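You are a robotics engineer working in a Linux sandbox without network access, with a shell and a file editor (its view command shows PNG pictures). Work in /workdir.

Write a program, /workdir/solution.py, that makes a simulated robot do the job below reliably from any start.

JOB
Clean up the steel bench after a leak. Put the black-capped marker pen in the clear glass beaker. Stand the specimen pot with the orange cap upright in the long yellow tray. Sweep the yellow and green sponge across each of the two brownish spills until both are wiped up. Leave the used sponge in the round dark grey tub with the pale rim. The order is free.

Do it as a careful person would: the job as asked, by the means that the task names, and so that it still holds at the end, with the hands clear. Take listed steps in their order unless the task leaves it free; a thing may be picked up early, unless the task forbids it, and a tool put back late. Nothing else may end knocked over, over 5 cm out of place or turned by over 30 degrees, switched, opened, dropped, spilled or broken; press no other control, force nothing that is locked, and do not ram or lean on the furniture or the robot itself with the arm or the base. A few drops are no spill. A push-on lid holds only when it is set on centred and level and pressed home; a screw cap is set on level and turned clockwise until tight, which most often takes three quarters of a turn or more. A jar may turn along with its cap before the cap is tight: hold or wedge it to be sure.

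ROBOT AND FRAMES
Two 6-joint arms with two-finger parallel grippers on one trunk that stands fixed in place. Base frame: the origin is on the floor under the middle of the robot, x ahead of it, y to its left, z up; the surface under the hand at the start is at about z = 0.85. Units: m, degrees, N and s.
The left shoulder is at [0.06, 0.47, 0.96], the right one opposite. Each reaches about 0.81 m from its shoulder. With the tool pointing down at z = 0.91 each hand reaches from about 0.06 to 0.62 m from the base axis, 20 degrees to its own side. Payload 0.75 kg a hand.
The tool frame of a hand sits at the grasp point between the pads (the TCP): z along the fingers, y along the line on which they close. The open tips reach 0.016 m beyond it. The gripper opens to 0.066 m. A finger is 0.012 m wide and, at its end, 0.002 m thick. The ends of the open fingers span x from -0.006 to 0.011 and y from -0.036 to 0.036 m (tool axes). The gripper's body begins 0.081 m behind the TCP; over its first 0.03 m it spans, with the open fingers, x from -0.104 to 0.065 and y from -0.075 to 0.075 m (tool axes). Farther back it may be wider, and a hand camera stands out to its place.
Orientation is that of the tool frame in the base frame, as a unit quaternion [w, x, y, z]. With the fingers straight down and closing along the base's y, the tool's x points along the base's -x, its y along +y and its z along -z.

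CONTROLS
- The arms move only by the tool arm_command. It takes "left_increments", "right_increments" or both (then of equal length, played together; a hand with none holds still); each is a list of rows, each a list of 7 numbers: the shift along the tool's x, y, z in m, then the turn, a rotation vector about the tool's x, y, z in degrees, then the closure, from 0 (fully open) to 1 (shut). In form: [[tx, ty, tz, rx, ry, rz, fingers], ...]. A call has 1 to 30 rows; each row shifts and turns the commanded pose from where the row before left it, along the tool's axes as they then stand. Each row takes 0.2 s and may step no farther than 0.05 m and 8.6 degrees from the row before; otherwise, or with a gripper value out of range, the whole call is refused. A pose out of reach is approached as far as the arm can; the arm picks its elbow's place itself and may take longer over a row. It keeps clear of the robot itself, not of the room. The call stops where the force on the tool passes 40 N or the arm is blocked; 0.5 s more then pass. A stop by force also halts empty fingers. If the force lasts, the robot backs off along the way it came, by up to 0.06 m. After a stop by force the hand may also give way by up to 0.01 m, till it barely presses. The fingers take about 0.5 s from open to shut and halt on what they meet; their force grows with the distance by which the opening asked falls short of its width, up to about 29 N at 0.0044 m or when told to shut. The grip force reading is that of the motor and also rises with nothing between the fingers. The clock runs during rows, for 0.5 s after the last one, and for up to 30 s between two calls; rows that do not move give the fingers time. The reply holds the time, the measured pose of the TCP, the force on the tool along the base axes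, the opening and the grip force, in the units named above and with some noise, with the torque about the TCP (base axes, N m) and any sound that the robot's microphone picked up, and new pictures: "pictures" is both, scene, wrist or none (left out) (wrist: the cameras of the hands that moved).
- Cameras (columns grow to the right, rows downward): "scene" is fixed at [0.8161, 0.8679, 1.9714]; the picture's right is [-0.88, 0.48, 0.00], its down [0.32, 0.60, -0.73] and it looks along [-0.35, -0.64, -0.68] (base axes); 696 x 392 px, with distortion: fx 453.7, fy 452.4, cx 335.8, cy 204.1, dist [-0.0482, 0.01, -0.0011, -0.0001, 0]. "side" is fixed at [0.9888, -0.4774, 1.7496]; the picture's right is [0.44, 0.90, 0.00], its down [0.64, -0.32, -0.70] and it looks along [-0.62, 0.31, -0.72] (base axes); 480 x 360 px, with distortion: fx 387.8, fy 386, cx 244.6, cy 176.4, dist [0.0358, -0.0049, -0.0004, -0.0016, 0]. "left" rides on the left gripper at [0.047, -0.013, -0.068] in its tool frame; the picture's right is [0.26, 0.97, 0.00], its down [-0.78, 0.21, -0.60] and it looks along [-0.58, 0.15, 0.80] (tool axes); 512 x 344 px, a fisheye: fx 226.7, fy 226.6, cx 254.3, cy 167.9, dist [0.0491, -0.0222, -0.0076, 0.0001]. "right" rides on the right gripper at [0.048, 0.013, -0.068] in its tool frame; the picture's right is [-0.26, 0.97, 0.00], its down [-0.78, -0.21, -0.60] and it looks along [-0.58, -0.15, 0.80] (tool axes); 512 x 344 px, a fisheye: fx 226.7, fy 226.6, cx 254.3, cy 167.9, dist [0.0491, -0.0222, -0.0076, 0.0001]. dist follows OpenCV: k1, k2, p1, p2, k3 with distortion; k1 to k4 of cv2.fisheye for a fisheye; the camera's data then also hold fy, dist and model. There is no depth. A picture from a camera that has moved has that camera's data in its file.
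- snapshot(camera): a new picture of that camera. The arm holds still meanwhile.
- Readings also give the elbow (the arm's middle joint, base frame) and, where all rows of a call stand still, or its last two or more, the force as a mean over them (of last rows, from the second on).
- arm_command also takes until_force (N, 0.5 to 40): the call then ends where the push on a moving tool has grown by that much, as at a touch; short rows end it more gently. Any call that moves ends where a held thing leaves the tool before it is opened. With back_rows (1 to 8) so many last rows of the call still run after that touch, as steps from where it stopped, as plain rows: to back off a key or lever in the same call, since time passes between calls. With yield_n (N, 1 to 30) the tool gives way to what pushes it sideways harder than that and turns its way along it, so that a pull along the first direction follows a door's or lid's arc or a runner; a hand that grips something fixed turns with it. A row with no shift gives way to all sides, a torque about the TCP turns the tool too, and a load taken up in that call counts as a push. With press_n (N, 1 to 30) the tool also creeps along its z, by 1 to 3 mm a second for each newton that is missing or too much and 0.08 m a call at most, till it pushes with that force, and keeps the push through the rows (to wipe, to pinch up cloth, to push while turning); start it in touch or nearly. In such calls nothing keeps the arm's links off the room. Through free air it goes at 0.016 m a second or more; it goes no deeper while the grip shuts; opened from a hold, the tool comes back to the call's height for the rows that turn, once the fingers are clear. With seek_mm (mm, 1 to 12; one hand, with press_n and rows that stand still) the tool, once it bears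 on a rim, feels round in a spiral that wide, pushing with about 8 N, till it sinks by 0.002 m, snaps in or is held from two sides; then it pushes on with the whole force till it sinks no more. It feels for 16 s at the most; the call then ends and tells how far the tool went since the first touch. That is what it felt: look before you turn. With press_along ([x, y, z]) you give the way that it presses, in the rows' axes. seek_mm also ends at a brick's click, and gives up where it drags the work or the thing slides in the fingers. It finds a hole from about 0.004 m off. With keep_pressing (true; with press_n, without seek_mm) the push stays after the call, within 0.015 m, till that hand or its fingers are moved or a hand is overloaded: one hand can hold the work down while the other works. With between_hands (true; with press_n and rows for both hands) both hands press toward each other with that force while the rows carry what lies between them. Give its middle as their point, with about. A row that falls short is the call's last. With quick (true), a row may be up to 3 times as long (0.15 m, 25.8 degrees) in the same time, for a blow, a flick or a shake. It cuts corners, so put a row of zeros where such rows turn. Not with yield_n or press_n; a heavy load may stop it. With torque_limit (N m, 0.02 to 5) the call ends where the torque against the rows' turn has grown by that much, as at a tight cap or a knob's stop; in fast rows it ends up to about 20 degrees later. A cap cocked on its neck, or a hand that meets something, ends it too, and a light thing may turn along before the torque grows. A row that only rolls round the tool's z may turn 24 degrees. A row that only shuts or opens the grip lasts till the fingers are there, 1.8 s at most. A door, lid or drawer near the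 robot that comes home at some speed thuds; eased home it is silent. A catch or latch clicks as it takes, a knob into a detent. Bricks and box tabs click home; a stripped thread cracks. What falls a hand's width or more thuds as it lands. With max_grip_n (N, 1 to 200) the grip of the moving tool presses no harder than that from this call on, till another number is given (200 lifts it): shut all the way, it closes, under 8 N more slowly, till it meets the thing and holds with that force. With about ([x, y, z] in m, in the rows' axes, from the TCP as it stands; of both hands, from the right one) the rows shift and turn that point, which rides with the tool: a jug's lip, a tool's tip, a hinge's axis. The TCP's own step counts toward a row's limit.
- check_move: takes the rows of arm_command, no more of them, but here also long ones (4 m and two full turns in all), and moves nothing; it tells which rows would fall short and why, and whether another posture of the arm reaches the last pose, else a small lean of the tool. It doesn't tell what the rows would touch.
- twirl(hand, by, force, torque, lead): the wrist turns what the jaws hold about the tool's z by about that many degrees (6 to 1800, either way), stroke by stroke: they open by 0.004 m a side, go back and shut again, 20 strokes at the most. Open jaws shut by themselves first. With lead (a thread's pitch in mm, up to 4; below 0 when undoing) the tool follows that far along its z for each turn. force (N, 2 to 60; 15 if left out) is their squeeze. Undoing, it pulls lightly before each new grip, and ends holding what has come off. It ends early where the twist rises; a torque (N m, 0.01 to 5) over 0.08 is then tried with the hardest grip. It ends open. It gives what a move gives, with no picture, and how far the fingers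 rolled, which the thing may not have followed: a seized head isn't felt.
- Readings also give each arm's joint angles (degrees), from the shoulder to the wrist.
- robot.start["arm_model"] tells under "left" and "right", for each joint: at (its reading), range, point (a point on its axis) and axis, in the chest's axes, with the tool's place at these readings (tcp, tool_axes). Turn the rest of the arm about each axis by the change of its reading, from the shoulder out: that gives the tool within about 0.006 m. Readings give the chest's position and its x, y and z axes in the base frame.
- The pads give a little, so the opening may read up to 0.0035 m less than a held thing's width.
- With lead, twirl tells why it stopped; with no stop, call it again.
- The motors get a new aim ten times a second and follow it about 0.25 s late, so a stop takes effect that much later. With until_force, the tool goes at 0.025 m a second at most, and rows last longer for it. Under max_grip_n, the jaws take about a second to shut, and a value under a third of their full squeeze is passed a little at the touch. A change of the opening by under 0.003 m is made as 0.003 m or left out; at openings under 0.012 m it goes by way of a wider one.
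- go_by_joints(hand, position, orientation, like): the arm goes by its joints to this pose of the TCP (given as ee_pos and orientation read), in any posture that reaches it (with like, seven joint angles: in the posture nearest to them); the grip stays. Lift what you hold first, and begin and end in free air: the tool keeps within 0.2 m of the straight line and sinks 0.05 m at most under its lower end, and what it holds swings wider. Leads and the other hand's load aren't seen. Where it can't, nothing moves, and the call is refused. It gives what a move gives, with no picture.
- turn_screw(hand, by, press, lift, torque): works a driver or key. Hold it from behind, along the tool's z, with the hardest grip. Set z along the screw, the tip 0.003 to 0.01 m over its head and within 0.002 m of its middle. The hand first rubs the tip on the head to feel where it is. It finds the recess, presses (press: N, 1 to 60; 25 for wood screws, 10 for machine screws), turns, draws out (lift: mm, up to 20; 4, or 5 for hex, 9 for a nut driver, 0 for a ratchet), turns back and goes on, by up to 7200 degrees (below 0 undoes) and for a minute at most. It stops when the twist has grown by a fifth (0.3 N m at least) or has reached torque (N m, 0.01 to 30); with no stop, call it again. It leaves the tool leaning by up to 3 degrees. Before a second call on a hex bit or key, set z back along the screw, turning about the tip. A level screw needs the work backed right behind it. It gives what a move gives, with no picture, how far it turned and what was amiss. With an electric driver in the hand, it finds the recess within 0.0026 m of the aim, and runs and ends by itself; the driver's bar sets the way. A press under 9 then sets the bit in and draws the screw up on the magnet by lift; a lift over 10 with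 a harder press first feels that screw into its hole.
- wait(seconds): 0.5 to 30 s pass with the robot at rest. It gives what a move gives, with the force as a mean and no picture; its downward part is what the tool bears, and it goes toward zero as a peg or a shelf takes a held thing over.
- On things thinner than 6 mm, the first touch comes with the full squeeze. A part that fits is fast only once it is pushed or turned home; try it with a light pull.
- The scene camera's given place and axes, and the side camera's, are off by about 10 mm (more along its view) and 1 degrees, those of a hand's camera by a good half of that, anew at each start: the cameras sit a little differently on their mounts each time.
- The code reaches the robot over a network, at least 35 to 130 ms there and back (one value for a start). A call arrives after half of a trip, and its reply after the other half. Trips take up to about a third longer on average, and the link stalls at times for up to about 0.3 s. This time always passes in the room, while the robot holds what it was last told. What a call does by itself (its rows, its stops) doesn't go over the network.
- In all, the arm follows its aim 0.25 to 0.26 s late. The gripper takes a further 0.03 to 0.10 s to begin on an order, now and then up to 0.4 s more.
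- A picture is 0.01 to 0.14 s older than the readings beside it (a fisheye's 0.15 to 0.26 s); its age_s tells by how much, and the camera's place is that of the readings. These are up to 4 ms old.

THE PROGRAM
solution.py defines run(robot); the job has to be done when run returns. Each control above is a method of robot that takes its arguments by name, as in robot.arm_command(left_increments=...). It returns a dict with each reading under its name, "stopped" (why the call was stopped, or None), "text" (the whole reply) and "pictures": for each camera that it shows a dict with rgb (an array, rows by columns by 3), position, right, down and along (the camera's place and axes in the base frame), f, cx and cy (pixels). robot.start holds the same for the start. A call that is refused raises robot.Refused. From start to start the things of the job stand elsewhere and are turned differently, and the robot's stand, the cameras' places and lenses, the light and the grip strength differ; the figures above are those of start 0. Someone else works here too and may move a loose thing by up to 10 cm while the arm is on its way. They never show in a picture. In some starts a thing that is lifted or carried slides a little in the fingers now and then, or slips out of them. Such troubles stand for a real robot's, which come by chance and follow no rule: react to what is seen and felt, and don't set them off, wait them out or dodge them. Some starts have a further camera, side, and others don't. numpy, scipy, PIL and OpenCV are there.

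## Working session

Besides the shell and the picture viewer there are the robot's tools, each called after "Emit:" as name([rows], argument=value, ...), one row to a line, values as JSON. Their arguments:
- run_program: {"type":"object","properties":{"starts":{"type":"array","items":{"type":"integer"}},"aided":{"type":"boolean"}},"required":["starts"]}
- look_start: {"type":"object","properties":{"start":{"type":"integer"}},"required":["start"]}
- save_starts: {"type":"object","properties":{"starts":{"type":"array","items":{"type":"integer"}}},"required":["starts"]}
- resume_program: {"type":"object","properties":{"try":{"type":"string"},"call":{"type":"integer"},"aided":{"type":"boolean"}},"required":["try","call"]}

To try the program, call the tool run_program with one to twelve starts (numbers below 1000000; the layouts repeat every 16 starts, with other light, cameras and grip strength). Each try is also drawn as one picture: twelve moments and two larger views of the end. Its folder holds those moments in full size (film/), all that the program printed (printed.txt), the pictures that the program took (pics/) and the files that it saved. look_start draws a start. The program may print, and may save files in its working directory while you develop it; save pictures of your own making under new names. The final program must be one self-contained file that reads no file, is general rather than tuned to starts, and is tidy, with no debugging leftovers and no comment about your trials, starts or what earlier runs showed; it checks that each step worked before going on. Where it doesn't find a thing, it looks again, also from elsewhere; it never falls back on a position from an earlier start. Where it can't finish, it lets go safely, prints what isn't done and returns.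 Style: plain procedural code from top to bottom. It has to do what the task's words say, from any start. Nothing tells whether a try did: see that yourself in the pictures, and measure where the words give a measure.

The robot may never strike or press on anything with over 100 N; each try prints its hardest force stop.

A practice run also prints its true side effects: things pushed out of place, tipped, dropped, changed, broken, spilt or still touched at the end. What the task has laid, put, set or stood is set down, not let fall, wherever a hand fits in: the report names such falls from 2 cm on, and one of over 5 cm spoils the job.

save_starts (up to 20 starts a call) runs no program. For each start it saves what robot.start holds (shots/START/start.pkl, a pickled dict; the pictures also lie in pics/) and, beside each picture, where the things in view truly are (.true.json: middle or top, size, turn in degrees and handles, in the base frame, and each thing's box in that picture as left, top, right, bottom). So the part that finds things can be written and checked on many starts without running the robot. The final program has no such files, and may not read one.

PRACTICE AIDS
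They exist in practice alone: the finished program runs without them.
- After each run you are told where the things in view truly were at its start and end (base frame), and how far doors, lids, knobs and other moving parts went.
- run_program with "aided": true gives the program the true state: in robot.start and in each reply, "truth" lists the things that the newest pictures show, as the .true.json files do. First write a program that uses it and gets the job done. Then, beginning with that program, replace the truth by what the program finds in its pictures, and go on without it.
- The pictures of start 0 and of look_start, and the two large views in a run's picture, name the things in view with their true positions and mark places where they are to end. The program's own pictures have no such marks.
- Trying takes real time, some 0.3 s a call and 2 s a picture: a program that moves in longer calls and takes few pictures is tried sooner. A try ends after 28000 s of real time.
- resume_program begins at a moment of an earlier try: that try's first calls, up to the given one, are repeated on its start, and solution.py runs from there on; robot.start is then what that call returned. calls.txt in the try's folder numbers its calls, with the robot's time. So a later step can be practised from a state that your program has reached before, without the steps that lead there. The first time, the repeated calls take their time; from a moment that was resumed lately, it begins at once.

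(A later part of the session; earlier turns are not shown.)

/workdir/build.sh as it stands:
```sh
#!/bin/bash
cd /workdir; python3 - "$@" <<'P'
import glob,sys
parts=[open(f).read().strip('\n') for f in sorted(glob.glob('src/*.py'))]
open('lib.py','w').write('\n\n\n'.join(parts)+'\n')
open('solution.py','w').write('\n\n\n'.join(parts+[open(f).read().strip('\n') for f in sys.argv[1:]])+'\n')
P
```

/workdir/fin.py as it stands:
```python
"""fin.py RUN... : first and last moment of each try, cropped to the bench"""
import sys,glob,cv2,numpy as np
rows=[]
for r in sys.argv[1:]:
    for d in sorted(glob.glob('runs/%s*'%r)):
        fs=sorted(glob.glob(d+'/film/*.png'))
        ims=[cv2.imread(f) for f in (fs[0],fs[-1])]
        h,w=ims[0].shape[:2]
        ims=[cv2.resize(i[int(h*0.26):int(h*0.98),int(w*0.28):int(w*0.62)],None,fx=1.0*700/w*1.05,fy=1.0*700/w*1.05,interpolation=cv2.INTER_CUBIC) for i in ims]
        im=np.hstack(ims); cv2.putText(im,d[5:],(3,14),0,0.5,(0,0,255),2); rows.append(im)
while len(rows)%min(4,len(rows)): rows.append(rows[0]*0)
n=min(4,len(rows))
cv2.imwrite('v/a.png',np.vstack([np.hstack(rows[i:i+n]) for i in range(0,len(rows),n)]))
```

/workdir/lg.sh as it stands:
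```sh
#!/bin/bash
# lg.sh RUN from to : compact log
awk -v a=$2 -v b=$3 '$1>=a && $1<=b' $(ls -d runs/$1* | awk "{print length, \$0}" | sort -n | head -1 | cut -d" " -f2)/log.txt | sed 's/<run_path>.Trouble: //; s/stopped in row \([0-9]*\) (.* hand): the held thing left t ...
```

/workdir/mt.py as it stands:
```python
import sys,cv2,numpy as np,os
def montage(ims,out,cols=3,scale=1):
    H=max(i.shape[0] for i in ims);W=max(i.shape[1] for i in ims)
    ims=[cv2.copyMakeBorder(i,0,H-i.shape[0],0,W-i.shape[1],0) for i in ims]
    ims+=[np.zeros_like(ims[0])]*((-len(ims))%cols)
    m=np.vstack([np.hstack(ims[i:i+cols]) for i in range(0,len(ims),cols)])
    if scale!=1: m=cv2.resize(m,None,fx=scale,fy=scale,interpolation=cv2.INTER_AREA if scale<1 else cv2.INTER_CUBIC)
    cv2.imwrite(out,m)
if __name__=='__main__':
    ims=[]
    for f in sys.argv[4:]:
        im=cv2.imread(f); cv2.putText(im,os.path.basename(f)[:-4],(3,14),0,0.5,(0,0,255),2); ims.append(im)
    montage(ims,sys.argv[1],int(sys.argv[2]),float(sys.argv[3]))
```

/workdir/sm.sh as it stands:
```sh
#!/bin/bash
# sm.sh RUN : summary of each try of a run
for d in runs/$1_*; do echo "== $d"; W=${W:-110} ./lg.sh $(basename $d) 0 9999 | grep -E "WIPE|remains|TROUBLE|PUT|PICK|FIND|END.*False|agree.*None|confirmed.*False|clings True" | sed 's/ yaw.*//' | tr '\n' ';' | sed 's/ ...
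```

```bash
cd /workdir && L=1 W=175 ./lg.sh 029_start21 35 400 | grep -v ' go \|fingers left (0.0[46]6'; echo; L=1 W=175 ./lg.sh 029_start4 33 400 | grep -v ' go \|fingers left (0.0[46]6'
```

```text
 35.4 agree rack [0.538,0.223,0.9] yaw 91 0.4s (p9)
 35.4 agree tub [0.345,-0.465,0.99] yaw 0 1.3s
 35.4 agree tray [0.299,0.413,0.886] yaw 97 0.3s
 35.4 agree beaker [0.421,0.337,0.945] yaw 0 1.6s
 35.4 agree pot [0.266,-0.081,0.914] yaw 0 2.3s
 35.4 agree sponge [0.310,0.155,0.882] yaw 74 0.7s
 35.4 agree pen [0.452,0.178,0.859] yaw 116 10.3s
 35.4 spills [([0.386,-0.167],4924),([0.357,0.003],4608)]
 35.4 END look_round True cpu 19 real 70
 35.4 TRUE start marker pen [0.442,0.175,0.859] 114.0 0
 35.4 TRUE start lab beaker [0.42,0.335,0.897] -84.0 0
 35.4 TRUE start sponge [0.304,0.155,0.866] None None
 35.4 PICK left pen [0.452,0.178,0.859] yaw 116 11.0
 59.9 chose {'turn': 180,'lean': 30,'shift': 0.02,'skew': 33,'cost': 6.833} cost 11.0
 61.0 update pen [0.440,0.170,0.862] yaw 115 sup 0.81 view 0.88 tcp [0.418,0.185,0.942] hl [-31,30] (p10)
 66.7 update pen [0.439,0.169,0.862] yaw 116 sup 0.81 view 0.88 tcp [0.433,0.161,0.896] hl [-32,30] (p11)
 73.2 lower True at [0.447,0.152,0.869] goal [0.445,0.153,0.856] F [-3.7,1.7,19.1]
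 73.2 lags [1.4,0.7,0.6,3.5,6.4]
 76.4 fingers left (0,22) 0.015 20.2
 78.7 load [0.017,0,-0.001] [0.860,-0,-0.508] w 0.015 20.5 (p12)
 78.7 TRUE held marker pen [0.439,0.166,0.907] 150.0 20
 78.7 TRUE held lab beaker [0.42,0.335,0.897] -84.0 0
 78.7 TRUE held sponge [0.304,0.155,0.866] None None
 78.7 HAND [0.449,0.152,0.917] hl [-30,31]
 78.7 PUT left 40 [0.406,0.09,0.859] yaw -48
 85.2 chose (array([0.406,0.464,0.866]),array([[-0.024, 0.999, 0.014],
 91.1 lower True at [0.406,0.464,0.865] goal [0.406,0.464,0.841] F [-1.3,5.8,24.2]
 91.1 lags [-3.4,-2.6,-0.4,-2,0.7,3.6]
 95.9 TRUE 33 marker pen [0.411,0.478,0.859] 91.0 18
 95.9 TRUE 33 lab beaker [0.42,0.335,0.897] -84.0 0
 95.9 TRUE 33 sponge [0.304,0.155,0.866] None None
 95.9 PICK left pen [0.406,0.48,0.859] yaw 92 6.6
 103.9 chose {'turn': 0,'lean': 10,'shift': 0.02,'skew': -33,'cost': 6.5} cost 6.6
 105.0 update pen [0.411,0.476,0.866] yaw 92 sup 0.98 view 0.70 tcp [0.398,0.484,0.956] hl [59,10] (p13)
 108.6 update pen [0.410,0.472,0.867] yaw 91 sup 0.90 view 0.70 tcp [0.408,0.491,0.904] hl [58,10] (p14)
 117.1 lower True at [0.411,0.493,0.868] goal [0.410,0.492,0.862] F [4.8,-2.1,25.3]
 117.1 lags [-0.8,-1.1,-1.4,-0.5,-0.9,0.2,2.6,5.3]
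 120.2 fingers left (0,22) 0.016 19.5
 122.5 load [0.016,-0.000,-0.000] [-0.957,-0.013,0.289] w 0.016 19.0 (p15)
 122.5 TRUE held marker pen [0.401,0.478,0.903] 55.0 19
 122.5 TRUE held lab beaker [0.42,0.335,0.897] -84.0 0
 122.5 TRUE held sponge [0.304,0.155,0.866] None None
 122.5 HAND [0.411,0.493,0.912] hl [58,10]
 122.5 PUT left 40 [0.406,0.48,0.859] yaw 2
 127.4 chose (array([0.419,0.471,0.863]),array([[-0.806, 0.538, 0.244 ],
 133.2 lower True at [0.419,0.472,0.867] goal [0.419,0.471,0.838] F [-2.2,3.6,26.3]
 133.2 lags [-0.5,0,-0.5,0.6,3.3,5.9]
 138.2 TRUE -33 marker pen [0.405,0.481,0.859] -35.0 18
 138.2 TRUE -33 lab beaker [0.42,0.335,0.897] -84.0 0
 138.2 TRUE -33 sponge [0.304,0.155,0.866] None None
 138.2 SHOVE pen [0.405,0.480,0.859] yaw -33
 138.2 TRUE pen marker pen [0.405,0.481,0.859] -35.0 18
 138.2 TRUE pen lab beaker [0.42,0.335,0.897] -84.0 0
 138.2 TRUE pen sponge [0.304,0.155,0.866] None None
 138.2 SHOVE sponge [0.310,0.155,0.882] yaw 74
 145.1 chose {'way': 0,'length': 0.045,'gap': 0.018,'heading': 0,'lean': 20} cost 0.9
 146.2 update sponge [0.308,0.149,0.883] yaw 74 sup 1.00 view 0.94 tcp [0.285,0.154,0.981] hl [0,20] (p16)
 149.2 update sponge [0.305,0.148,0.883] yaw 74 sup 1.00 view 0.86 tcp [0.301,0.149,0.924] hl [-0,20] (p17)
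 155.5 fingers left (0,10) 0.0 25.7
 162.4 lower True at [0.280,0.085,0.869] goal [0.281,0.086,0.856] F [-4.2,0,18.3]
 162.4 lags [-1.3,0.7,-1.4,-1.8,1.2,4]
 167.0 FIND sponge
 168.8 chose None cost 2.4
 174.9 chose None cost 3.3
 178.4 agree sponge [0.324,0.206,0.882] yaw 75 0.2s (p21)
 178.4 TRUE sponge marker pen [0.405,0.481,0.859] -35.0 18
 178.4 TRUE sponge lab beaker [0.42,0.335,0.897] -84.0 0
 178.4 TRUE sponge sponge [0.318,0.206,0.866] None None

 33.8 agree rack [0.684,0.163,0.9] yaw 90 0.4s (p9)
 33.8 agree tub [0.473,-0.417,0.99] yaw 0 1.2s
 33.8 agree tray [0.451,0.289,0.886] yaw 87 0.4s
 33.8 agree beaker [0.560,0.258,0.945] yaw 0 1.7s
 33.8 agree pot [0.397,-0.132,0.914] yaw 0 2.3s
 33.8 agree sponge [0.420,0.076,0.882] yaw 140 0.6s
 33.8 agree pen [0.575,0.103,0.859] yaw -40 10.3s
 33.8 spills [([0.522,-0.226],5812),([0.494,-0.059],4304)]
 33.8 END look_round True cpu 19 real 68
 33.8 TRUE start marker pen [0.574,0.113,0.859] -39.0 0
 33.8 TRUE start lab beaker [0.555,0.263,0.897] 62.0 0
 33.8 TRUE start sponge [0.425,0.084,0.866] None None
 33.8 PICK left pen [0.575,0.103,0.859] yaw -40 8.1
 60.4 chose {'turn': 0,'lean': 20,'shift': -0.02,'skew': 33,'cost': 5.833} cost 8.1
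 61.5 update pen [0.571,0.114,0.857] yaw -39 sup 0.85 view 0.77 tcp [0.528,0.121,0.946] hl [-7,19] (p10)
 67.3 update pen [0.572,0.116,0.858] yaw -38 sup 0.94 view 0.57 tcp [0.544,0.127,0.896] hl [-6,20] (p11)
 74.0 lower True at [0.555,0.128,0.868] goal [0.555,0.128,0.854] F [-7.9,5.2,10.3]
 74.0 lags [-1.1,-0.7,0.6,3.3,5.9]
 77.1 fingers left (0,22) 0.015 18.0
 79.6 load [-0.012,-0,0.014] [-0.937,0,0.348] w 0.015 18.1 (p12)
 79.6 TRUE held marker pen [0.581,0.123,0.909] -5.0 77
 79.6 TRUE held lab beaker [0.555,0.263,0.897] 62.0 0
 79.6 TRUE held sponge [0.425,0.084,0.866] None None
 79.6 HAND [0.558,0.127,0.916] hl [-4,21]
 79.6 PUT left 40 [0.537,0.48,0.859] yaw 1
 87.2 chose (array([0.523,0.489 ,0.868]),array([[-0.778, 0.556, 0.289],
 93.9 lower True at [0.523,0.487,0.868] goal [0.523,0.489,0.843] F [0.3,1.9,20.3]
 93.9 lags [-3.3,-2,-1.5,-1.8,-0.4,2.6,5.5]
 98.8 TRUE 33 marker pen [0.54,0.473,0.86] -34.0 72
 98.8 TRUE 33 lab beaker [0.555,0.263,0.897] 62.0 0
 98.8 TRUE 33 sponge [0.425,0.084,0.866] None None
 98.8 PICK left pen [0.536,0.478,0.859] yaw -34 5.8
 102.4 chose {'turn': 0,'lean': 20,'shift': -0.05,'skew': -33,'cost': 5.833} cost 5.8
 103.5 update pen [0.541,0.470,0.862] yaw -34 sup 0.92 view 1.00 tcp [0.482,0.536,0.949] hl [-67,20] (p13)
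 108.7 update pen [0.540,0.473,0.862] yaw -34 sup 0.78 view 0.85 tcp [0.496,0.51,0.900] hl [-67,20] (p14)
 115.0 lower True at [0.497,0.502,0.869] goal [0.498,0.501,0.857] F [-11.2,1,16.7]
 115.0 lags [-1.6,-1.7,0.4,3.2,6.2]
 118.0 fingers left (0,22) 0.015 17.8
 120.4 load [-0.038,0,0.021] [-0.938,0,0.345] w 0.015 17.7 (p15)
 120.4 TRUE held marker pen [0.523,0.441,0.902] -64.0 45
 120.4 TRUE held lab beaker [0.555,0.263,0.897] 62.0 0
 120.4 TRUE held sponge [0.425,0.084,0.866] None None
 120.4 HAND [0.497,0.501,0.913] hl [-67,20]
 120.4 PUT left 40 [0.537,0.48,0.859] yaw 1
 122.7 chose (array([0.501,0.504,0.866]),array([[-0.779, 0.556, 0.286],
 128.7 lower True at [0.500,0.504,0.869] goal [0.501,0.504,0.841] F [-0.3,2.2,18.9]
 128.7 lags [-1.3,-0.5,-0.6,-0.6,2.1,4.9]
 133.6 TRUE -33 marker pen [0.554,0.466,0.858] -31.0 54
 133.6 TRUE -33 lab beaker [0.555,0.263,0.897] 62.0 0
 133.6 TRUE -33 sponge [0.425,0.084,0.866] None None
 133.6 SHOVE pen [0.536,0.480,0.859] yaw -34
 141.2 chose {'way': 90,'length': 0.045,'gap': 0.018,'heading': 60,'lean': 0} cost 1.2
 142.3 update pen [0.552,0.462,0.859] yaw -33 sup 0.95 view 1.00 tcp [0.536,0.48,0.983] hl [60,-0] (p16)
 147.8 update pen [0.552,0.464,0.861] yaw -33 sup 0.83 view 1.00 tcp [0.553,0.462,0.928] hl [60,0] (p17)
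 154.4 fingers left (0,10) 0.0 0.0
 161.8 lower True at [0.536,0.441,0.865] goal [0.537,0.441,0.858] F [7.6,-0.8,17.7]
 161.8 lags [-2.2,-1.5,-1.2,-1.3,-0.6,2.2,4.8]
 166.7 FIND pen
 168.6 chose None cost 2.2
 174.7 chose None cost 3.4
 178.3 agree pen [0.583,0.514,0.859] yaw -30 3.5s (p21)
 178.3 TRUE pen marker pen [0.59,0.525,0.858] -29.0 145
 178.3 TRUE pen lab beaker [0.555,0.263,0.897] 62.0 0
 178.3 TRUE pen sponge [0.425,0.084,0.866] None None
 178.3 SHOVE sponge [0.420,0.076,0.882] yaw 140
 188.0 chose {'way': 180,'length': 0.045,'gap': 0.018,'heading': 0,'lean': 20} cost 0.9
 189.1 update sponge [0.421,0.085,0.878] yaw 141 sup 1.00 view 1.00 tcp [0.392,0.074,0.982] hl [-0,20] (p22)
 192.3 update sponge [0.423,0.086,0.881] yaw 141 sup 1.00 view 0.95 tcp [0.415,0.084,0.920] hl [-0,20] (p23)
 197.8 fingers left (0,10) 0.0 0.1
 206.8 lower True at [0.366,0.124,0.868] goal [0.366,0.127,0.854] F [-3,-1.4,19.8]
 206.8 lags [1.1,0.3,-2.6,0.6,-0.5,0,2.7,5.4]
 211.4 FIND sponge
 213.7 chose None cost 3.7
 218.0 chose None cost 7.6
 221.7 agree sponge [0.463,0.060,0.882] yaw 159 0.3s (p27)
 221.7 TRUE sponge marker pen [0.59,0.525,0.858] -29.0 145
 221.7 TRUE sponge lab beaker [0.555,0.263,0.897] 62.0 0
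 221.7 TRUE sponge sponge [0.471,0.066,0.866] None None
```

```bash
cd /workdir && for d in runs/027* runs/028*; do echo -n "$d "; awk '/STEP leave_sponge/{f=1} f&&/update tub|lower|clings/' $d/log.txt | tail -n +1 | grep -B1 -A1 -m1 lower | sed 's/\([0-9]\.[0-9][0-9][0-9]\)[0-9]*/\1/g; s/, /,/g; s/yaw.*tcp/tcp/' | tr -s ' ' | tr '\n' ' ' | cut -c1-220; echo; done
```

```text
runs/027_start18  395.1 update tub None tcp [0.417,-0.490,1.051] hl [0.0,1.0]  402.8 lower False at [0.416,-0.491,0.920] goal [0.417,-0.490,0.921] F [1.7,-1.7,5.7]  407.2 clings False 

runs/027_start22  406.9 update tub [0.323,-0.395,0.998] tcp [0.333,-0.390,1.054] hl [15.0,0.0]  415.6 lower False at [0.331,-0.393,0.927] goal [0.331,-0.393,0.928] F [8.2,3.1,0.4]  420.8 clings False 

runs/027_start25  456.0 update tub None tcp [0.327,-0.439,1.050] hl [15.0,-0.0]  463.7 lower False at [0.327,-0.439,0.919] goal [0.329,-0.439,0.922] F [10.3,1.6,1.1]  467.9 clings False 

runs/027_start28  354.5 update tub None tcp [0.386,-0.418,1.053] hl [45.0,0.0]  363.0 lower False at [0.385,-0.418,0.923] goal [0.387,-0.418,0.924] F [-10.5,-0.5,-0.4]  367.2 clings False 

runs/027_start29  368.8 update tub [0.404,-0.328,0.998] tcp [0.410,-0.322,1.053] hl [30.0,-0.0]  376.8 lower False at [0.410,-0.324,0.927] goal [0.411,-0.324,0.928] F [3.4,2.2,5.1]  381.6 clings False 

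runs/027_start30  411.7 update tub [0.332,-0.518,0.999] tcp [0.339,-0.519,1.056] hl [-15.0,-0.0]  419.0 lower False at [0.339,-0.519,0.926] goal [0.339,-0.520,0.929] F [1.3,-1.4,7.5]  423.1 clings False 

runs/028_start16  467.5 update tub [0.390,-0.510,0.998] tcp [0.398,-0.512,1.059] hl [-15.0,0.0]  474.9 lower False at [0.396,-0.511,0.926] goal [0.398,-0.512,0.928] F [1.6,-0.2,5.8]  479.9 clings False 

runs/028_start17  453.7 update tub [0.435,-0.470,0.994] tcp [0.443,-0.467,1.059] hl [-0.0,-0.0]  462.3 lower False at [0.442,-0.470,0.923] goal [0.443,-0.470,0.924] F [3.4,-0.3,6.6]  467.1 clings False 

runs/028_start19  334.8 update tub [0.321,-0.483,0.994] tcp [0.328,-0.484,1.056] hl [0.0,-0.0]  342.6 lower False at [0.328,-0.483,0.924] goal [0.329,-0.483,0.924] F [1.3,-0.3,6.7]  347.9 clings False 

runs/028_start20  496.0 update tub None tcp [0.479,-0.396,1.049] hl [0.0,0.0]  504.1 lower False at [0.480,-0.396,0.921] goal [0.480,-0.397,0.918] F [-7.7,-0.8,0.9]  508.4 clings False 

runs/028_start21  366.1 update tub [0.333,-0.478,0.994] tcp [0.343,-0.477,1.047] hl [0.0,-0.0]  373.8 lower False at [0.341,-0.478,0.923] goal [0.341,-0.478,0.924] F [1.4,0.0,7.6]  378.9 clings False 

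runs/028_start23  503.5 update tub [0.424,-0.472,0.999] tcp [0.431,-0.472,1.059] hl [0.0,-0.0]  511.4 lower False at [0.433,-0.472,0.927] goal [0.432,-0.472,0.929] F [-12.2,-1.0,-0.8]  515.7 clings False 
```

```bash
cd /workdir && ./build.sh debug.py && awk 'length>120{print FILENAME": "FNR": "length}' src/*.py | wc -l; awk 'length>125{print FILENAME": "FNR": "length}' src/*.py; python3 -m pyflakes lib.py 2>&1 | head; python3 - <<'E'
import re
s=open('lib.py').read()
for n in re.findall(r'^def (\w+)',s,re.M)+re.findall(r'^([A-Z_]+)\b',s,re.M):
    if len(re.findall(r'\b%s\b'%n,s))<2: print('unused',n)
E
```

```text
26
src/60_find.py: 152: 132
src/75_spill.py: 22: 126
src/80_act.py: 38: 130
src/80_act.py: 220: 126
src/80_act.py: 389: 127
src/80_act.py: 425: 128
python3.13: No module named pyflakes
unused PEN
```

Emit:
run_program(starts=[21,24,26,27,31,32])

```text
start 21: the program ran to its end; ended at 502 s after 389 calls; force stops 0; side effects: none; picture: runs/030_start21/film.png
truly, at the start (base frame, m): marker pen middle [0.442, 0.175, 0.859], turned 114.0 degrees; lab beaker middle [0.42, 0.335, 0.897], turned -84.0 degrees; specimen pot middle [0.255, -0.08, 0.884], turned 90.0 degrees; drip tray top [0.297, 0.407, 0.854], turned 95.0 degrees; sponge middle [0.304, 0.155, 0.866]; waste tub middle [0.335, -0.471, 0.92], turned -58.0 degrees; wire loop middle [0.531, -0.422, 0.96], turned 90.0 degrees; wire loop middle [0.531, -0.378, 0.96], turned 90.0 degrees; pot cap middle [0.255, -0.08, 0.915], turned 90.0 degrees; tube cap middle [0.517, 0.202, 0.948], turned -99.0 degrees; incubator switch middle [0.6, -0.65, 1.111], turned to 0.0 degrees (shut 0.0, open 90.0); tube cap middle [0.517, 0.238, 0.948], turned -110.0 degrees; loop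 stand middle [0.525, -0.4, 0.872], turned -90.0 degrees; tube cap middle [0.553, 0.166, 0.948], turned -66.0 degrees; sample tube middle [0.517, 0.202, 0.903], turned -99.0 degrees; tube cap middle [0.553, 0.238, 0.948], turned -77.0 degrees
truly, at the end (base frame, m): marker pen middle [0.425, 0.341, 0.921], turned -110.0 degrees; lab beaker middle [0.421, 0.334, 0.897], turned -84.0 degrees; specimen pot middle [0.297, 0.424, 0.888], turned 72.0 degrees; drip tray top [0.297, 0.407, 0.854], turned 95.0 degrees; sponge middle [0.33, -0.472, 0.87]; waste tub middle [0.335, -0.471, 0.92], turned -58.0 degrees; pot cap middle [0.297, 0.424, 0.919], turned 72.0 degrees; yellow drip tray middle [0.297, 0.405, 0.871], turned 95.0 degrees; wire loop middle [0.531, -0.422, 0.96], turned 90.0 degrees; wire loop middle [0.531, -0.378, 0.96], turned 90.0 degrees; incubator switch middle [0.6, -0.65, 1.111], turned to 0.0 degrees (shut 0.0, open 90.0); loop stand middle [0.525, -0.4, 0.872], turned -90.0 degrees; white tube rack middle [0.535, 0.41, 0.875], turned -90.0 degrees; tube cap middle [0.517, 0.238, 0.948], turned -110.0 degrees; tube cap middle [0.553, 0.274, 0.948], turned -88.0 degrees; pot cap middle [0.52, 0.68, 0.915], turned -85.0 degrees
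truly, parts that move: incubator switch turns from 0 (shut) to 90 (open) degrees: 0 at the start, 0 to 0 on the way, 0 at the end; turntable disc turns from 0 (shut) to 360 (open) degrees: 0 at the start, 0 to 0 on the way, 0 at the end; steriliser switch turns from 0 (shut) to 90 (open) degrees: 0 at the start, 0 to 0 on the way, 0 at the end; incubator door turns from 0 (shut) to 110 (open) degrees: 0 at the start, 0 to 0 on the way, 0 at the end

start 24: the program ran to its end; ended at 439 s after 340 calls; force stops 0; side effects: none; picture: runs/030_start24/film.png
truly, at the start (base frame, m): marker pen middle [0.459, 0.075, 0.859], turned -7.0 degrees; lab beaker middle [0.433, 0.225, 0.897], turned 132.0 degrees; specimen pot middle [0.305, -0.13, 0.884], turned 90.0 degrees; drip tray top [0.388, 0.418, 0.854], turned -112.0 degrees; sponge middle [0.303, 0.194, 0.866]; waste tub middle [0.385, -0.485, 0.92], turned -107.0 degrees; wire loop middle [0.581, -0.472, 0.96], turned 90.0 degrees; wire loop middle [0.581, -0.428, 0.96], turned 90.0 degrees; pot cap middle [0.305, -0.13, 0.915], turned 90.0 degrees; tube cap middle [0.567, 0.152, 0.948], turned -99.0 degrees; tube cap middle [0.567, 0.188, 0.948], turned -110.0 degrees; loop stand middle [0.575, -0.45, 0.872], turned -90.0 degrees; tube cap middle [0.603, 0.116, 0.948], turned -66.0 degrees; sample tube middle [0.567, 0.152, 0.903], turned -99.0 degrees; tube cap middle [0.603, 0.188, 0.948], turned -77.0 degrees; sample tube middle [0.567, 0.188, 0.903], turned -110.0 degrees
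truly, at the end (base frame, m): marker pen middle [0.422, 0.215, 0.921], turned 52.0 degrees; lab beaker middle [0.435, 0.224, 0.897], turned 132.0 degrees; specimen pot middle [0.388, 0.42, 0.888], turned -98.0 degrees; drip tray top [0.388, 0.418, 0.854], turned -112.0 degrees; sponge middle [0.383, -0.493, 0.87]; waste tub middle [0.385, -0.485, 0.92], turned -107.0 degrees; pot cap middle [0.388, 0.42, 0.919], turned -98.0 degrees; yellow drip tray middle [0.389, 0.42, 0.871], turned -112.0 degrees; wire loop middle [0.581, -0.472, 0.96], turned 90.0 degrees; wire loop middle [0.581, -0.428, 0.96], turned 90.0 degrees; pot cap middle [0.57, 0.63, 0.915], turned -85.0 degrees; loop stand middle [0.575, -0.45, 0.872], turned -90.0 degrees; white tube rack middle [0.585, 0.36, 0.875], turned -90.0 degrees; specimen pot middle [0.57, 0.63, 0.884], turned -85.0 degrees; incubator switch middle [0.65, -0.7, 1.111], turned to 0.0 degrees (shut 0.0, open 90.0); tube cap middle [0.603, 0.224, 0.948], turned -88.0 degrees
truly, parts that move: incubator switch turns from 0 (shut) to 90 (open) degrees: 0 at the start, 0 to 0 on the way, 0 at the end; turntable disc turns from 0 (shut) to 360 (open) degrees: 0 at the start, 0 to 0 on the way, 0 at the end; top bench unit drawer slides from 0 (shut) to 475 (open) mm: 0 at the start, 0 to 0 on the way, 0 at the end; steriliser switch turns from 0 (shut) to 90 (open) degrees: 0 at the start, 0 to 0 on the way, 0 at the end; block heater switch turns from 0 (shut) to 90 (open) degrees: 0 at the start, 0 to 0 on the way, 0 at the end; incubator door turns from 0 (shut) to 110 (open) degrees: 0 at the start, 0 to 0 on the way, 0 at the end

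start 26: the program ran to its end; ended at 515 s after 395 calls; force stops 0; side effects: none; picture: runs/030_start26/film.png
truly, at the start (base frame, m): marker pen middle [0.458, 0.051, 0.859], turned -179.0 degrees; lab beaker middle [0.286, 0.232, 0.897], turned -60.0 degrees; specimen pot middle [0.255, -0.13, 0.884], turned 90.0 degrees; drip tray top [0.31, 0.363, 0.854], turned 16.0 degrees; sponge middle [0.31, 0.125, 0.866]; waste tub middle [0.333, -0.574, 0.92], turned 56.0 degrees; pot cap middle [0.255, -0.13, 0.915], turned 90.0 degrees; yellow drip tray middle [0.308, 0.363, 0.871], turned 16.0 degrees; pot cap middle [0.52, 0.63, 0.915], turned -85.0 degrees; white tube rack middle [0.535, 0.36, 0.875], turned -90.0 degrees; specimen pot middle [0.52, 0.63, 0.884], turned -85.0 degrees; tube cap middle [0.553, 0.224, 0.948], turned -88.0 degrees; petri dish lid middle [0.54, -0.15, 0.861], turned -90.0 degrees; tube cap middle [0.517, 0.188, 0.948], turned -110.0 degrees; petri dish lid middle [0.535, -0.035, 0.861], turned -65.0 degrees; blood agar dish middle [0.54, -0.15, 0.857], turned -90.0 degrees
truly, at the end (base frame, m): marker pen middle [0.296, 0.241, 0.921], turned 46.0 degrees; lab beaker middle [0.286, 0.232, 0.897], turned -60.0 degrees; specimen pot middle [0.324, 0.368, 0.888], turned 39.0 degrees; drip tray top [0.31, 0.363, 0.854], turned 16.0 degrees; sponge middle [0.331, -0.576, 0.87]; waste tub middle [0.333, -0.574, 0.92], turned 56.0 degrees; pot cap middle [0.324, 0.368, 0.919], turned 39.0 degrees; wire loop middle [0.532, -0.472, 0.96], turned 90.0 degrees; wire loop middle [0.532, -0.428, 0.96], turned 90.0 degrees; yellow drip tray middle [0.308, 0.363, 0.871], turned 16.0 degrees; loop stand middle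 [0.525, -0.45, 0.872], turned -90.0 degrees; pot cap middle [0.52, 0.63, 0.915], turned -85.0 degrees; white tube rack middle [0.535, 0.36, 0.875], turned -90.0 degrees; incubator switch middle [0.6, -0.7, 1.111], turned to 0.0 degrees (shut 0.0, open 90.0); specimen pot middle [0.52, 0.63, 0.884], turned -85.0 degrees; turntable disc middle [0.54, -0.29, 0.877], turned to 0.0 degrees (shut 0.0, open 360.0)
truly, parts that move: turntable disc turns from 0 (shut) to 360 (open) degrees: 0 at the start, 0 to 0 on the way, 0 at the end; incubator switch turns from 0 (shut) to 90 (open) degrees: 0 at the start, 0 to 0 on the way, 0 at the end; top bench unit drawer slides from 0 (shut) to 475 (open) mm: 0 at the start, 0 to 0 on the way, 0 at the end; block heater switch turns from 0 (shut) to 90 (open) degrees: 0 at the start, 0 to 0 on the way, 0 at the end; steriliser switch turns from 0 (shut) to 90 (open) degrees: 0 at the start, 0 to 0 on the way, 0 at the end; incubator door turns from 0 (shut) to 110 (open) degrees: 0 at the start, 0 to 0 on the way, 0 at the end; outfeed button slides from 0 (shut) to 3 (open) mm: -0 at the start, -0 to -0 on the way, -0 at the end
Trouble: the beaker has been moved
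Trouble: the beaker is not where it was

start 27: the program ran to its end; ended at 443 s after 326 calls; force stops 0; side effects: none; picture: runs/030_start27/film.png
truly, at the start (base frame, m): marker pen middle [0.38, 0.13, 0.859], turned -88.0 degrees; lab beaker middle [0.384, 0.421, 0.897], turned -174.0 degrees; specimen pot middle [0.255, -0.08, 0.884], turned 90.0 degrees; drip tray top [0.286, 0.41, 0.854], turned 88.0 degrees; sponge middle [0.242, 0.053, 0.866]; waste tub middle [0.336, -0.535, 0.92], turned 47.0 degrees; pot cap middle [0.255, -0.08, 0.915], turned 90.0 degrees; tube cap middle [0.517, 0.202, 0.948], turned -99.0 degrees; tube cap middle [0.517, 0.238, 0.948], turned -110.0 degrees; tube cap middle [0.553, 0.166, 0.948], turned -66.0 degrees; sample tube middle [0.517, 0.202, 0.903], turned -99.0 degrees; tube cap middle [0.553, 0.238, 0.948], turned -77.0 degrees; sample tube middle [0.517, 0.238, 0.903], turned -110.0 degrees; tube cap middle [0.553, 0.274, 0.948], turned -88.0 degrees; sample tube middle [0.553, 0.166, 0.903], turned -66.0 degrees; petri dish lid middle [0.54, -0.1, 0.861], turned -90.0 degrees
truly, at the end (base frame, m): marker pen middle [0.382, 0.407, 0.92], turned 80.0 degrees; lab beaker middle [0.384, 0.421, 0.897], turned -174.0 degrees; specimen pot middle [0.288, 0.384, 0.888], turned -146.0 degrees; drip tray top [0.286, 0.41, 0.854], turned 88.0 degrees; sponge middle [0.344, -0.529, 0.87]; waste tub middle [0.341, -0.53, 0.92], turned 49.0 degrees; pot cap middle [0.288, 0.384, 0.919], turned -146.0 degrees; yellow drip tray middle [0.286, 0.408, 0.871], turned 88.0 degrees; wire loop middle [0.531, -0.422, 0.96], turned 90.0 degrees; wire loop middle [0.531, -0.378, 0.96], turned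 90.0 degrees; incubator switch middle [0.6, -0.65, 1.111], turned to 0.0 degrees (shut 0.0, open 90.0); white tube rack middle [0.535, 0.41, 0.875], turned -90.0 degrees; loop stand middle [0.525, -0.4, 0.872], turned -90.0 degrees; tube cap middle [0.553, 0.274, 0.948], turned -88.0 degrees; tube cap middle [0.517, 0.238, 0.948], turned -110.0 degrees; pot cap middle [0.52, 0.68, 0.915], turned -85.0 degrees
truly, parts that move: turntable disc turns from 0 (shut) to 360 (open) degrees: 0 at the start, 0 to 0 on the way, 0 at the end; incubator switch turns from 0 (shut) to 90 (open) degrees: 0 at the start, 0 to 0 on the way, 0 at the end; steriliser switch turns from 0 (shut) to 90 (open) degrees: 0 at the start, 0 to 0 on the way, 0 at the end; block heater switch turns from 0 (shut) to 90 (open) degrees: 0 at the start, 0 to 0 on the way, 0 at the end; incubator door turns from 0 (shut) to 110 (open) degrees: 0 at the start, 0 to 0 on the way, 0 at the end
Trouble: the pen is not where it was
Trouble: the pen is not where it was

start 31: the program ran to its end; ended at 575 s after 466 calls; force stops 0; side effects: none; picture: runs/030_start31/film.png
truly, at the start (base frame, m): marker pen middle [0.425, 0.1, 0.859], turned -91.0 degrees; lab beaker middle [0.385, 0.254, 0.897], turned 36.0 degrees; specimen pot middle [0.255, -0.08, 0.884], turned 90.0 degrees; drip tray top [0.328, 0.411, 0.854], turned 18.0 degrees; sponge middle [0.325, 0.156, 0.866]; waste tub middle [0.333, -0.477, 0.92], turned -27.0 degrees; pot cap middle [0.255, -0.08, 0.915], turned 90.0 degrees; tube cap middle [0.517, 0.202, 0.948], turned -99.0 degrees; tube cap middle [0.517, 0.238, 0.948], turned -110.0 degrees; tube cap middle [0.553, 0.166, 0.948], turned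 -66.0 degrees; sample tube middle [0.517, 0.202, 0.903], turned -99.0 degrees; tube cap middle [0.553, 0.238, 0.948], turned -77.0 degrees; sample tube middle [0.517, 0.238, 0.903], turned -110.0 degrees; tube cap middle [0.553, 0.274, 0.948], turned -88.0 degrees; sample tube middle [0.553, 0.166, 0.903], turned -66.0 degrees; petri dish lid middle [0.54, -0.1, 0.861], turned -90.0 degrees
truly, at the end (base frame, m): marker pen middle [0.372, 0.242, 0.921], turned 41.0 degrees; lab beaker middle [0.386, 0.253, 0.897], turned 36.0 degrees; specimen pot middle [0.333, 0.41, 0.888], turned -134.0 degrees; drip tray top [0.328, 0.411, 0.854], turned 18.0 degrees; sponge middle [0.331, -0.471, 0.87]; waste tub middle [0.333, -0.476, 0.92], turned -27.0 degrees; pot cap middle [0.333, 0.41, 0.919], turned -134.0 degrees; yellow drip tray middle [0.327, 0.41, 0.871], turned 18.0 degrees; wire loop middle [0.531, -0.422, 0.96], turned 90.0 degrees; wire loop middle [0.531, -0.378, 0.96], turned 90.0 degrees; incubator switch middle [0.6, -0.65, 1.111], turned to 0.0 degrees (shut 0.0, open 90.0); loop stand middle [0.525, -0.4, 0.872], turned -90.0 degrees; white tube rack middle [0.535, 0.41, 0.875], turned -90.0 degrees; tube cap middle [0.553, 0.274, 0.948], turned -88.0 degrees; tube cap middle [0.517, 0.238, 0.948], turned -110.0 degrees; tube cap middle [0.553, 0.238, 0.948], turned -77.0 degrees
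truly, parts that move: turntable disc turns from 0 (shut) to 360 (open) degrees: 0 at the start, 0 to 0 on the way, 0 at the end; incubator switch turns from 0 (shut) to 90 (open) degrees: 0 at the start, 0 to 0 on the way, 0 at the end; incubator door turns from 0 (shut) to 110 (open) degrees: 0 at the start, 0 to 0 on the way, 0 at the end; block heater switch turns from 0 (shut) to 90 (open) degrees: 0 at the start, 0 to 0 on the way, 0 at the end; steriliser switch turns from 0 (shut) to 90 (open) degrees: 0 at the start, 0 to 0 on the way, 0 at the end

start 32: the program ran to its end; ended at 409 s after 294 calls; force stops 0; side effects: none; picture: runs/030_start32/film.png
truly, at the start (base frame, m): marker pen middle [0.412, 0.147, 0.859], turned 177.0 degrees; lab beaker middle [0.447, 0.298, 0.897], turned 23.0 degrees; specimen pot middle [0.305, -0.13, 0.884], turned 90.0 degrees; drip tray top [0.296, 0.364, 0.854], turned -81.0 degrees; sponge middle [0.322, 0.069, 0.866]; waste tub middle [0.393, -0.514, 0.92], turned -9.0 degrees; pot cap middle [0.305, -0.13, 0.915], turned 90.0 degrees; tube cap middle [0.567, 0.152, 0.948], turned -99.0 degrees; tube cap middle [0.567, 0.188, 0.948], turned -110.0 degrees; tube cap middle [0.603, 0.116, 0.948], turned -66.0 degrees; sample tube middle [0.567, 0.152, 0.903], turned -99.0 degrees; tube cap middle [0.603, 0.188, 0.948], turned -77.0 degrees; yellow drip tray middle [0.296, 0.366, 0.871], turned -81.0 degrees; sample tube middle [0.567, 0.188, 0.903], turned -110.0 degrees; tube cap middle [0.603, 0.224, 0.948], turned -88.0 degrees; sample tube middle [0.603, 0.116, 0.903], turned -66.0 degrees
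truly, at the end (base frame, m): marker pen middle [0.454, 0.284, 0.92], turned 88.0 degrees; lab beaker middle [0.448, 0.298, 0.897], turned 23.0 degrees; specimen pot middle [0.303, 0.356, 0.888], turned 42.0 degrees; drip tray top [0.296, 0.364, 0.854], turned -81.0 degrees; sponge middle [0.388, -0.511, 0.87]; waste tub middle [0.393, -0.514, 0.92], turned -9.0 degrees; pot cap middle [0.303, 0.356, 0.919], turned 42.0 degrees; yellow drip tray middle [0.296, 0.366, 0.871], turned -81.0 degrees; wire loop middle [0.582, -0.472, 0.96], turned 90.0 degrees; wire loop middle [0.582, -0.428, 0.96], turned 90.0 degrees; pot cap middle [0.57, 0.63, 0.915], turned -85.0 degrees; loop stand middle [0.575, -0.45, 0.872], turned -90.0 degrees; specimen pot middle [0.57, 0.63, 0.884], turned -85.0 degrees; white tube rack middle [0.585, 0.36, 0.875], turned -90.0 degrees; incubator switch middle [0.65, -0.7, 1.111], turned to 0.0 degrees (shut 0.0, open 90.0); tube cap middle [0.567, 0.188, 0.948], turned -110.0 degrees
truly, parts that move: turntable disc turns from 0 (shut) to 360 (open) degrees: 0 at the start, 0 to 0 on the way, 0 at the end; incubator switch turns from 0 (shut) to 90 (open) degrees: 0 at the start, 0 to 0 on the way, 0 at the end; steriliser switch turns from 0 (shut) to 90 (open) degrees: 0 at the start, 0 to 0 on the way, 0 at the end; incubator door turns from 0 (shut) to 110 (open) degrees: 0 at the start, 0 to 0 on the way, 0 at the end
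```

```bash
cd /workdir && ./sm.sh 030; python3 fin.py 030; ./lg.sh 030_start26 230 420 | grep -n -B12 -A3 TROUBLE | grep -v ' lags\| fingers' | cut -d- -f2- | head -60
```

```text
== runs/030_start21
 35.4 PICK left pot [0.266,-0.081,0.914];113.8 PICK left pen [0.452,0.178,0.859];140.9 PUT left 1 [0.406,0.48,0.859];156.2 PICK left pen [0.407,0.480,0.859];232.4 PICK left sponge [0.292,0.152,0.882];255.8 WIPE left [0.357,0.003] 4608 (p35);315.7 remains 0 (p40);315.7 PUT left 40 [0.286,-0,0.882];333.1 PICK right sponge [0.286,-0.001,0.882];366.9 WIPE right [0.387,-0.166] 4924 (p49);431.1 remains 0 (p52);
 502.0 END park_hands True cpu 0 real 1350
== runs/030_start24
 36.8 PICK left pot [0.312,-0.131,0.914];118.2 PICK left sponge [0.304,0.197,0.882];154.6 PUT left 1 [0.324,0.03,0.882];169.3 PICK right sponge [0.325,0.027,0.882];202.5 WIPE right [0.41,-0.045] 4268 (p32);253.9 remains 0 (p34);253.9 WIPE right [0.434,-0.223] 5172;340.8 remains 0 (p38);369.5 PICK left pen [0.462,0.087,0.859];
 438.6 END park_hands True cpu 0 real 1172
== runs/030_start26
 34.6 PICK left pot [0.263,-0.121,0.914];111.8 PICK left sponge [0.312,0.134,0.882];144.2 PUT left 1 [0.283,0.03,0.882];162.8 PICK right sponge [0.283,0.027,0.882];200.1 WIPE right [0.355,-0.037] 4728 (p32);261.0 remains 0 (p37);261.0 WIPE right [0.383,-0.208] 5008;330.3 remains 0 (p40);367.2 PICK left pen [0.459,0.062,0.859];405.0 TROUBLE the beaker has been moved;410.1 TROUBLE the beaker is not where it was;410.1 FIND beaker;426.9 agree beaker None 0.5s (p55);
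 515.2 END park_hands True cpu 0 real 1254
== runs/030_start27
 36.6 PICK left pot [0.248,-0.073,0.914];113.2 PICK left pen [0.379,0.124,0.859];128.1 TROUBLE the pen is not where it was;131.3 FIND pen;141.3 PICK left pen [0.376,0.125,0.859];156.2 TROUBLE the pen is not where it was;159.3 FIND pen;170.2 PICK left pen [0.377,0.124,0.859];239.1 PICK right sponge [0.224,0.074,0.882];275.8 WIPE right [0.347,-0.007] 5040 (p43);335.4 remains 0 (p47);335.4 WIPE right [0.369,-0.165] 5864;404.9 remains 0 (p51);
 442.6 END park_hands True cpu 0 real 1108
== runs/030_start31
 36.7 PICK left pot [0.244,-0.074,0.914];111.5 PICK left sponge [0.33,0.153,0.882];140.8 PUT left 1 [0.264,-0,0.882];156.1 PICK right sponge [0.264,0.001,0.882];192.6 WIPE right [0.360,-0.002] 4164 (p31);358.4 remains 0 (p36);358.4 WIPE right [0.370,-0.159] 5352;432.5 remains 0 (p41);462.8 PICK left pen [0.419,0.103,0.859];491.0 PUT left 1 [0.384,0.09,0.859];505.6 PICK left pen [0.384,0.089,0.859];
 575.3 END park_hands True cpu 0 real 1547
== runs/030_start32
 37.4 PICK left pot [0.300,-0.129,0.914];121.2 PICK left pen [0.413,0.141,0.859];197.9 PICK right sponge [0.32,0.067,0.882];233.7 WIPE right [0.398,-0.049] 4296 (p30);287.3 remains 0 (p32);287.3 WIPE right [0.426,-0.216] 5140;348.2 remains 0 (p35);
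 408.6 END park_hands True cpu 0 real 955
 369.4 go left [0.377,0.059,0.952] hl [2,20]
 369.4 go right [0.32,-0.47,1.14] hl [0,0]
 375.4 chose {'turn': 180,'lean': 20,'shift': -0.05,'skew': 0,'cost': 1.333} cost 1.3
 376.5 update pen [0.463,0.053,0.859] yaw -179 sup 0.92 view 1.00 tcp [0.375,0.059,0.946] hl [1,19] (p47)
 380.2 update pen [0.460,0.051,0.860] yaw -180 sup 0.88 view 1.00 tcp [0.401,0.051,0.895] hl [1,20] (p48)
 386.4 lower True at [0.409,0.051,0.868] goal [0.409,0.051,0.855] F [-1.7,1.5,12.7]
 391.9 go left [0.293,0.240,1.107] hl [-165,-62] (p49)
 403.9 chose {'heading': 195,'tilt': 8} cost 0.0
 405.0 update beaker [0.495,0.018,0.929] yaw 0 sup 0.82 view 1.00 tcp [0.292,0.242,1.107] hl [-165,-62] (p50)
61: 405.0 TROUBLE the beaker has been moved
 405.0 go left [0.502,0.017,1.091] hl [165,-63]
 409.0 chose {'heading': 165,'tilt': 8} cost 0.0
 410.1 update beaker None tcp [0.503,0.017,1.085] hl [165,-63] (p51)
65: 410.1 TROUBLE the beaker is not where it was
 410.1 FIND beaker
 410.1 go left [0.432,0.161,1.057] hl [-106,30]
 419.1 chose None cost 4.0
```

View /workdir/v/a.png

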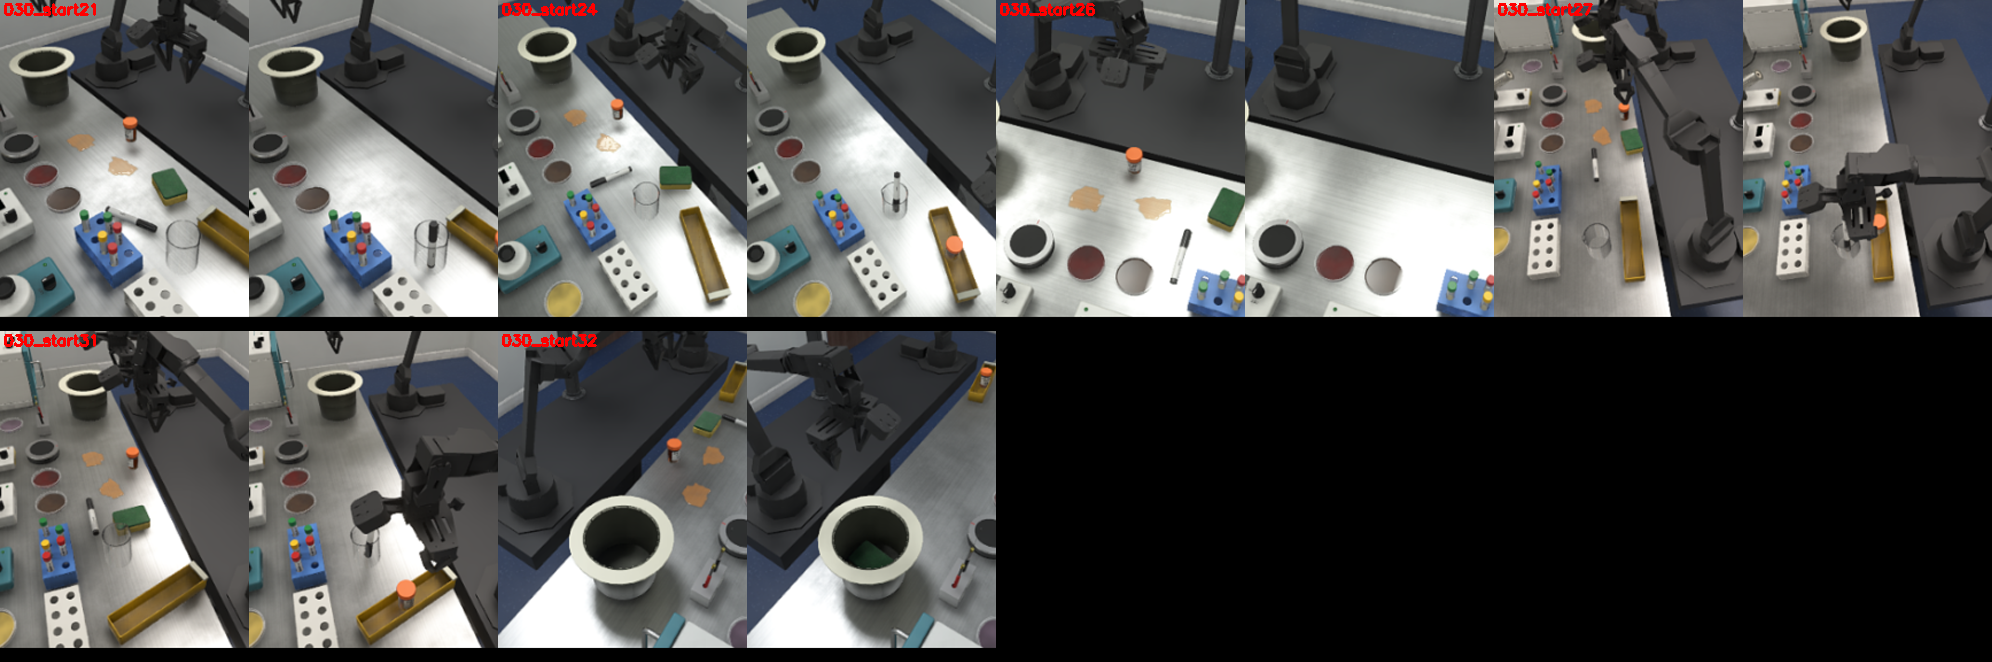

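```bash
cd /workdir && ./lg.sh 030_start27 113 200 | grep -v ' lags\| fingers\| go \|chose None'; cat t14.py; python3 pv.py plain x1 c3 030_start26 50 51 030_start27 17 18 21 22
```

```text
 113.2 update tray [0.284,0.410,0.887] yaw 90 sup 0.87 view 0.66 tcp [0.271,0.364,1.007] hl [50,15] (p16)
 113.2 update pot [0.286,0.380,0.917] yaw 0 sup 0.97 view 1.00 tcp [0.271,0.364,1.007] hl [50,15]
 113.2 confirmed tray True
 113.2 END stand_pot_in_tray True cpu 8 real 254
 113.2 STEP put_pen_in_beaker
 113.2 PICK left pen [0.379,0.124,0.859] yaw -86 0.3
 121.8 chose {'turn': 0,'lean': 20,'shift': -0.05,'skew': 0,'cost': 0.333} cost 0.3
 122.9 update pen [0.381,0.130,0.863] yaw -86 sup 0.87 view 1.00 tcp [0.374,0.207,0.948] hl [-85,19] (p17)
 128.1 update pen None tcp [0.377,0.191,0.900] hl [-86,20] (p18)
 128.1 TROUBLE the pen is not where it was
 131.3 FIND pen
 141.3 agree pen [0.376,0.125,0.859] yaw -87 3.0s (p22)
 141.3 PICK left pen [0.376,0.125,0.859] yaw -87 0.3
 150.5 chose {'turn': 0,'lean': 37,'shift': -0.05,'skew': 0,'cost': 0.8} cost 0.3
 151.6 update pen [0.383,0.132,0.863] yaw -86 sup 0.88 view 1.00 tcp [0.372,0.233,0.941] hl [-86,37] (p23)
 156.2 update pen None tcp [0.379,0.204,0.895] hl [-86,37] (p24)
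 156.2 TROUBLE the pen is not where it was
 159.3 FIND pen
 170.2 agree pen [0.377,0.124,0.859] yaw -87 2.7s (p28)
 170.2 PICK left pen [0.377,0.124,0.859] yaw -87 0.3
 178.8 chose {'turn': 0,'lean': 0,'shift': -0.05,'skew': 0,'cost': 1.666} cost 0.3
 179.9 update pen [0.381,0.128,0.859] yaw -86 sup 0.87 view 1.00 tcp [0.373,0.173,0.957] hl [-87,-0] (p29)
 183.7 update pen [0.381,0.129,0.861] yaw -86 sup 0.63 view 1.00 tcp [0.377,0.177,0.896] hl [-85,0] (p30)
 190.9 lower True at [0.376,0.177,0.866] goal [0.377,0.177,0.856] F [3.8,-2.9,19.4]
import numpy as np,lib as S,time,sys
from pv import get
name=sys.argv[1]
for a in sys.argv[2:]:
    if '_' in a: run=a; continue
    p=get(run,int(a)); t=time.time()
    if name not in S.world: print('not in world')
    print(run,a,[(f['form'],f['centre'].round(3).tolist(),round(float(f['support']),2),round(float(f['in_view']),2)) for f in S.candidates(p,name) if f['support']>0.3],bool(S.sighting(p,name)))
```

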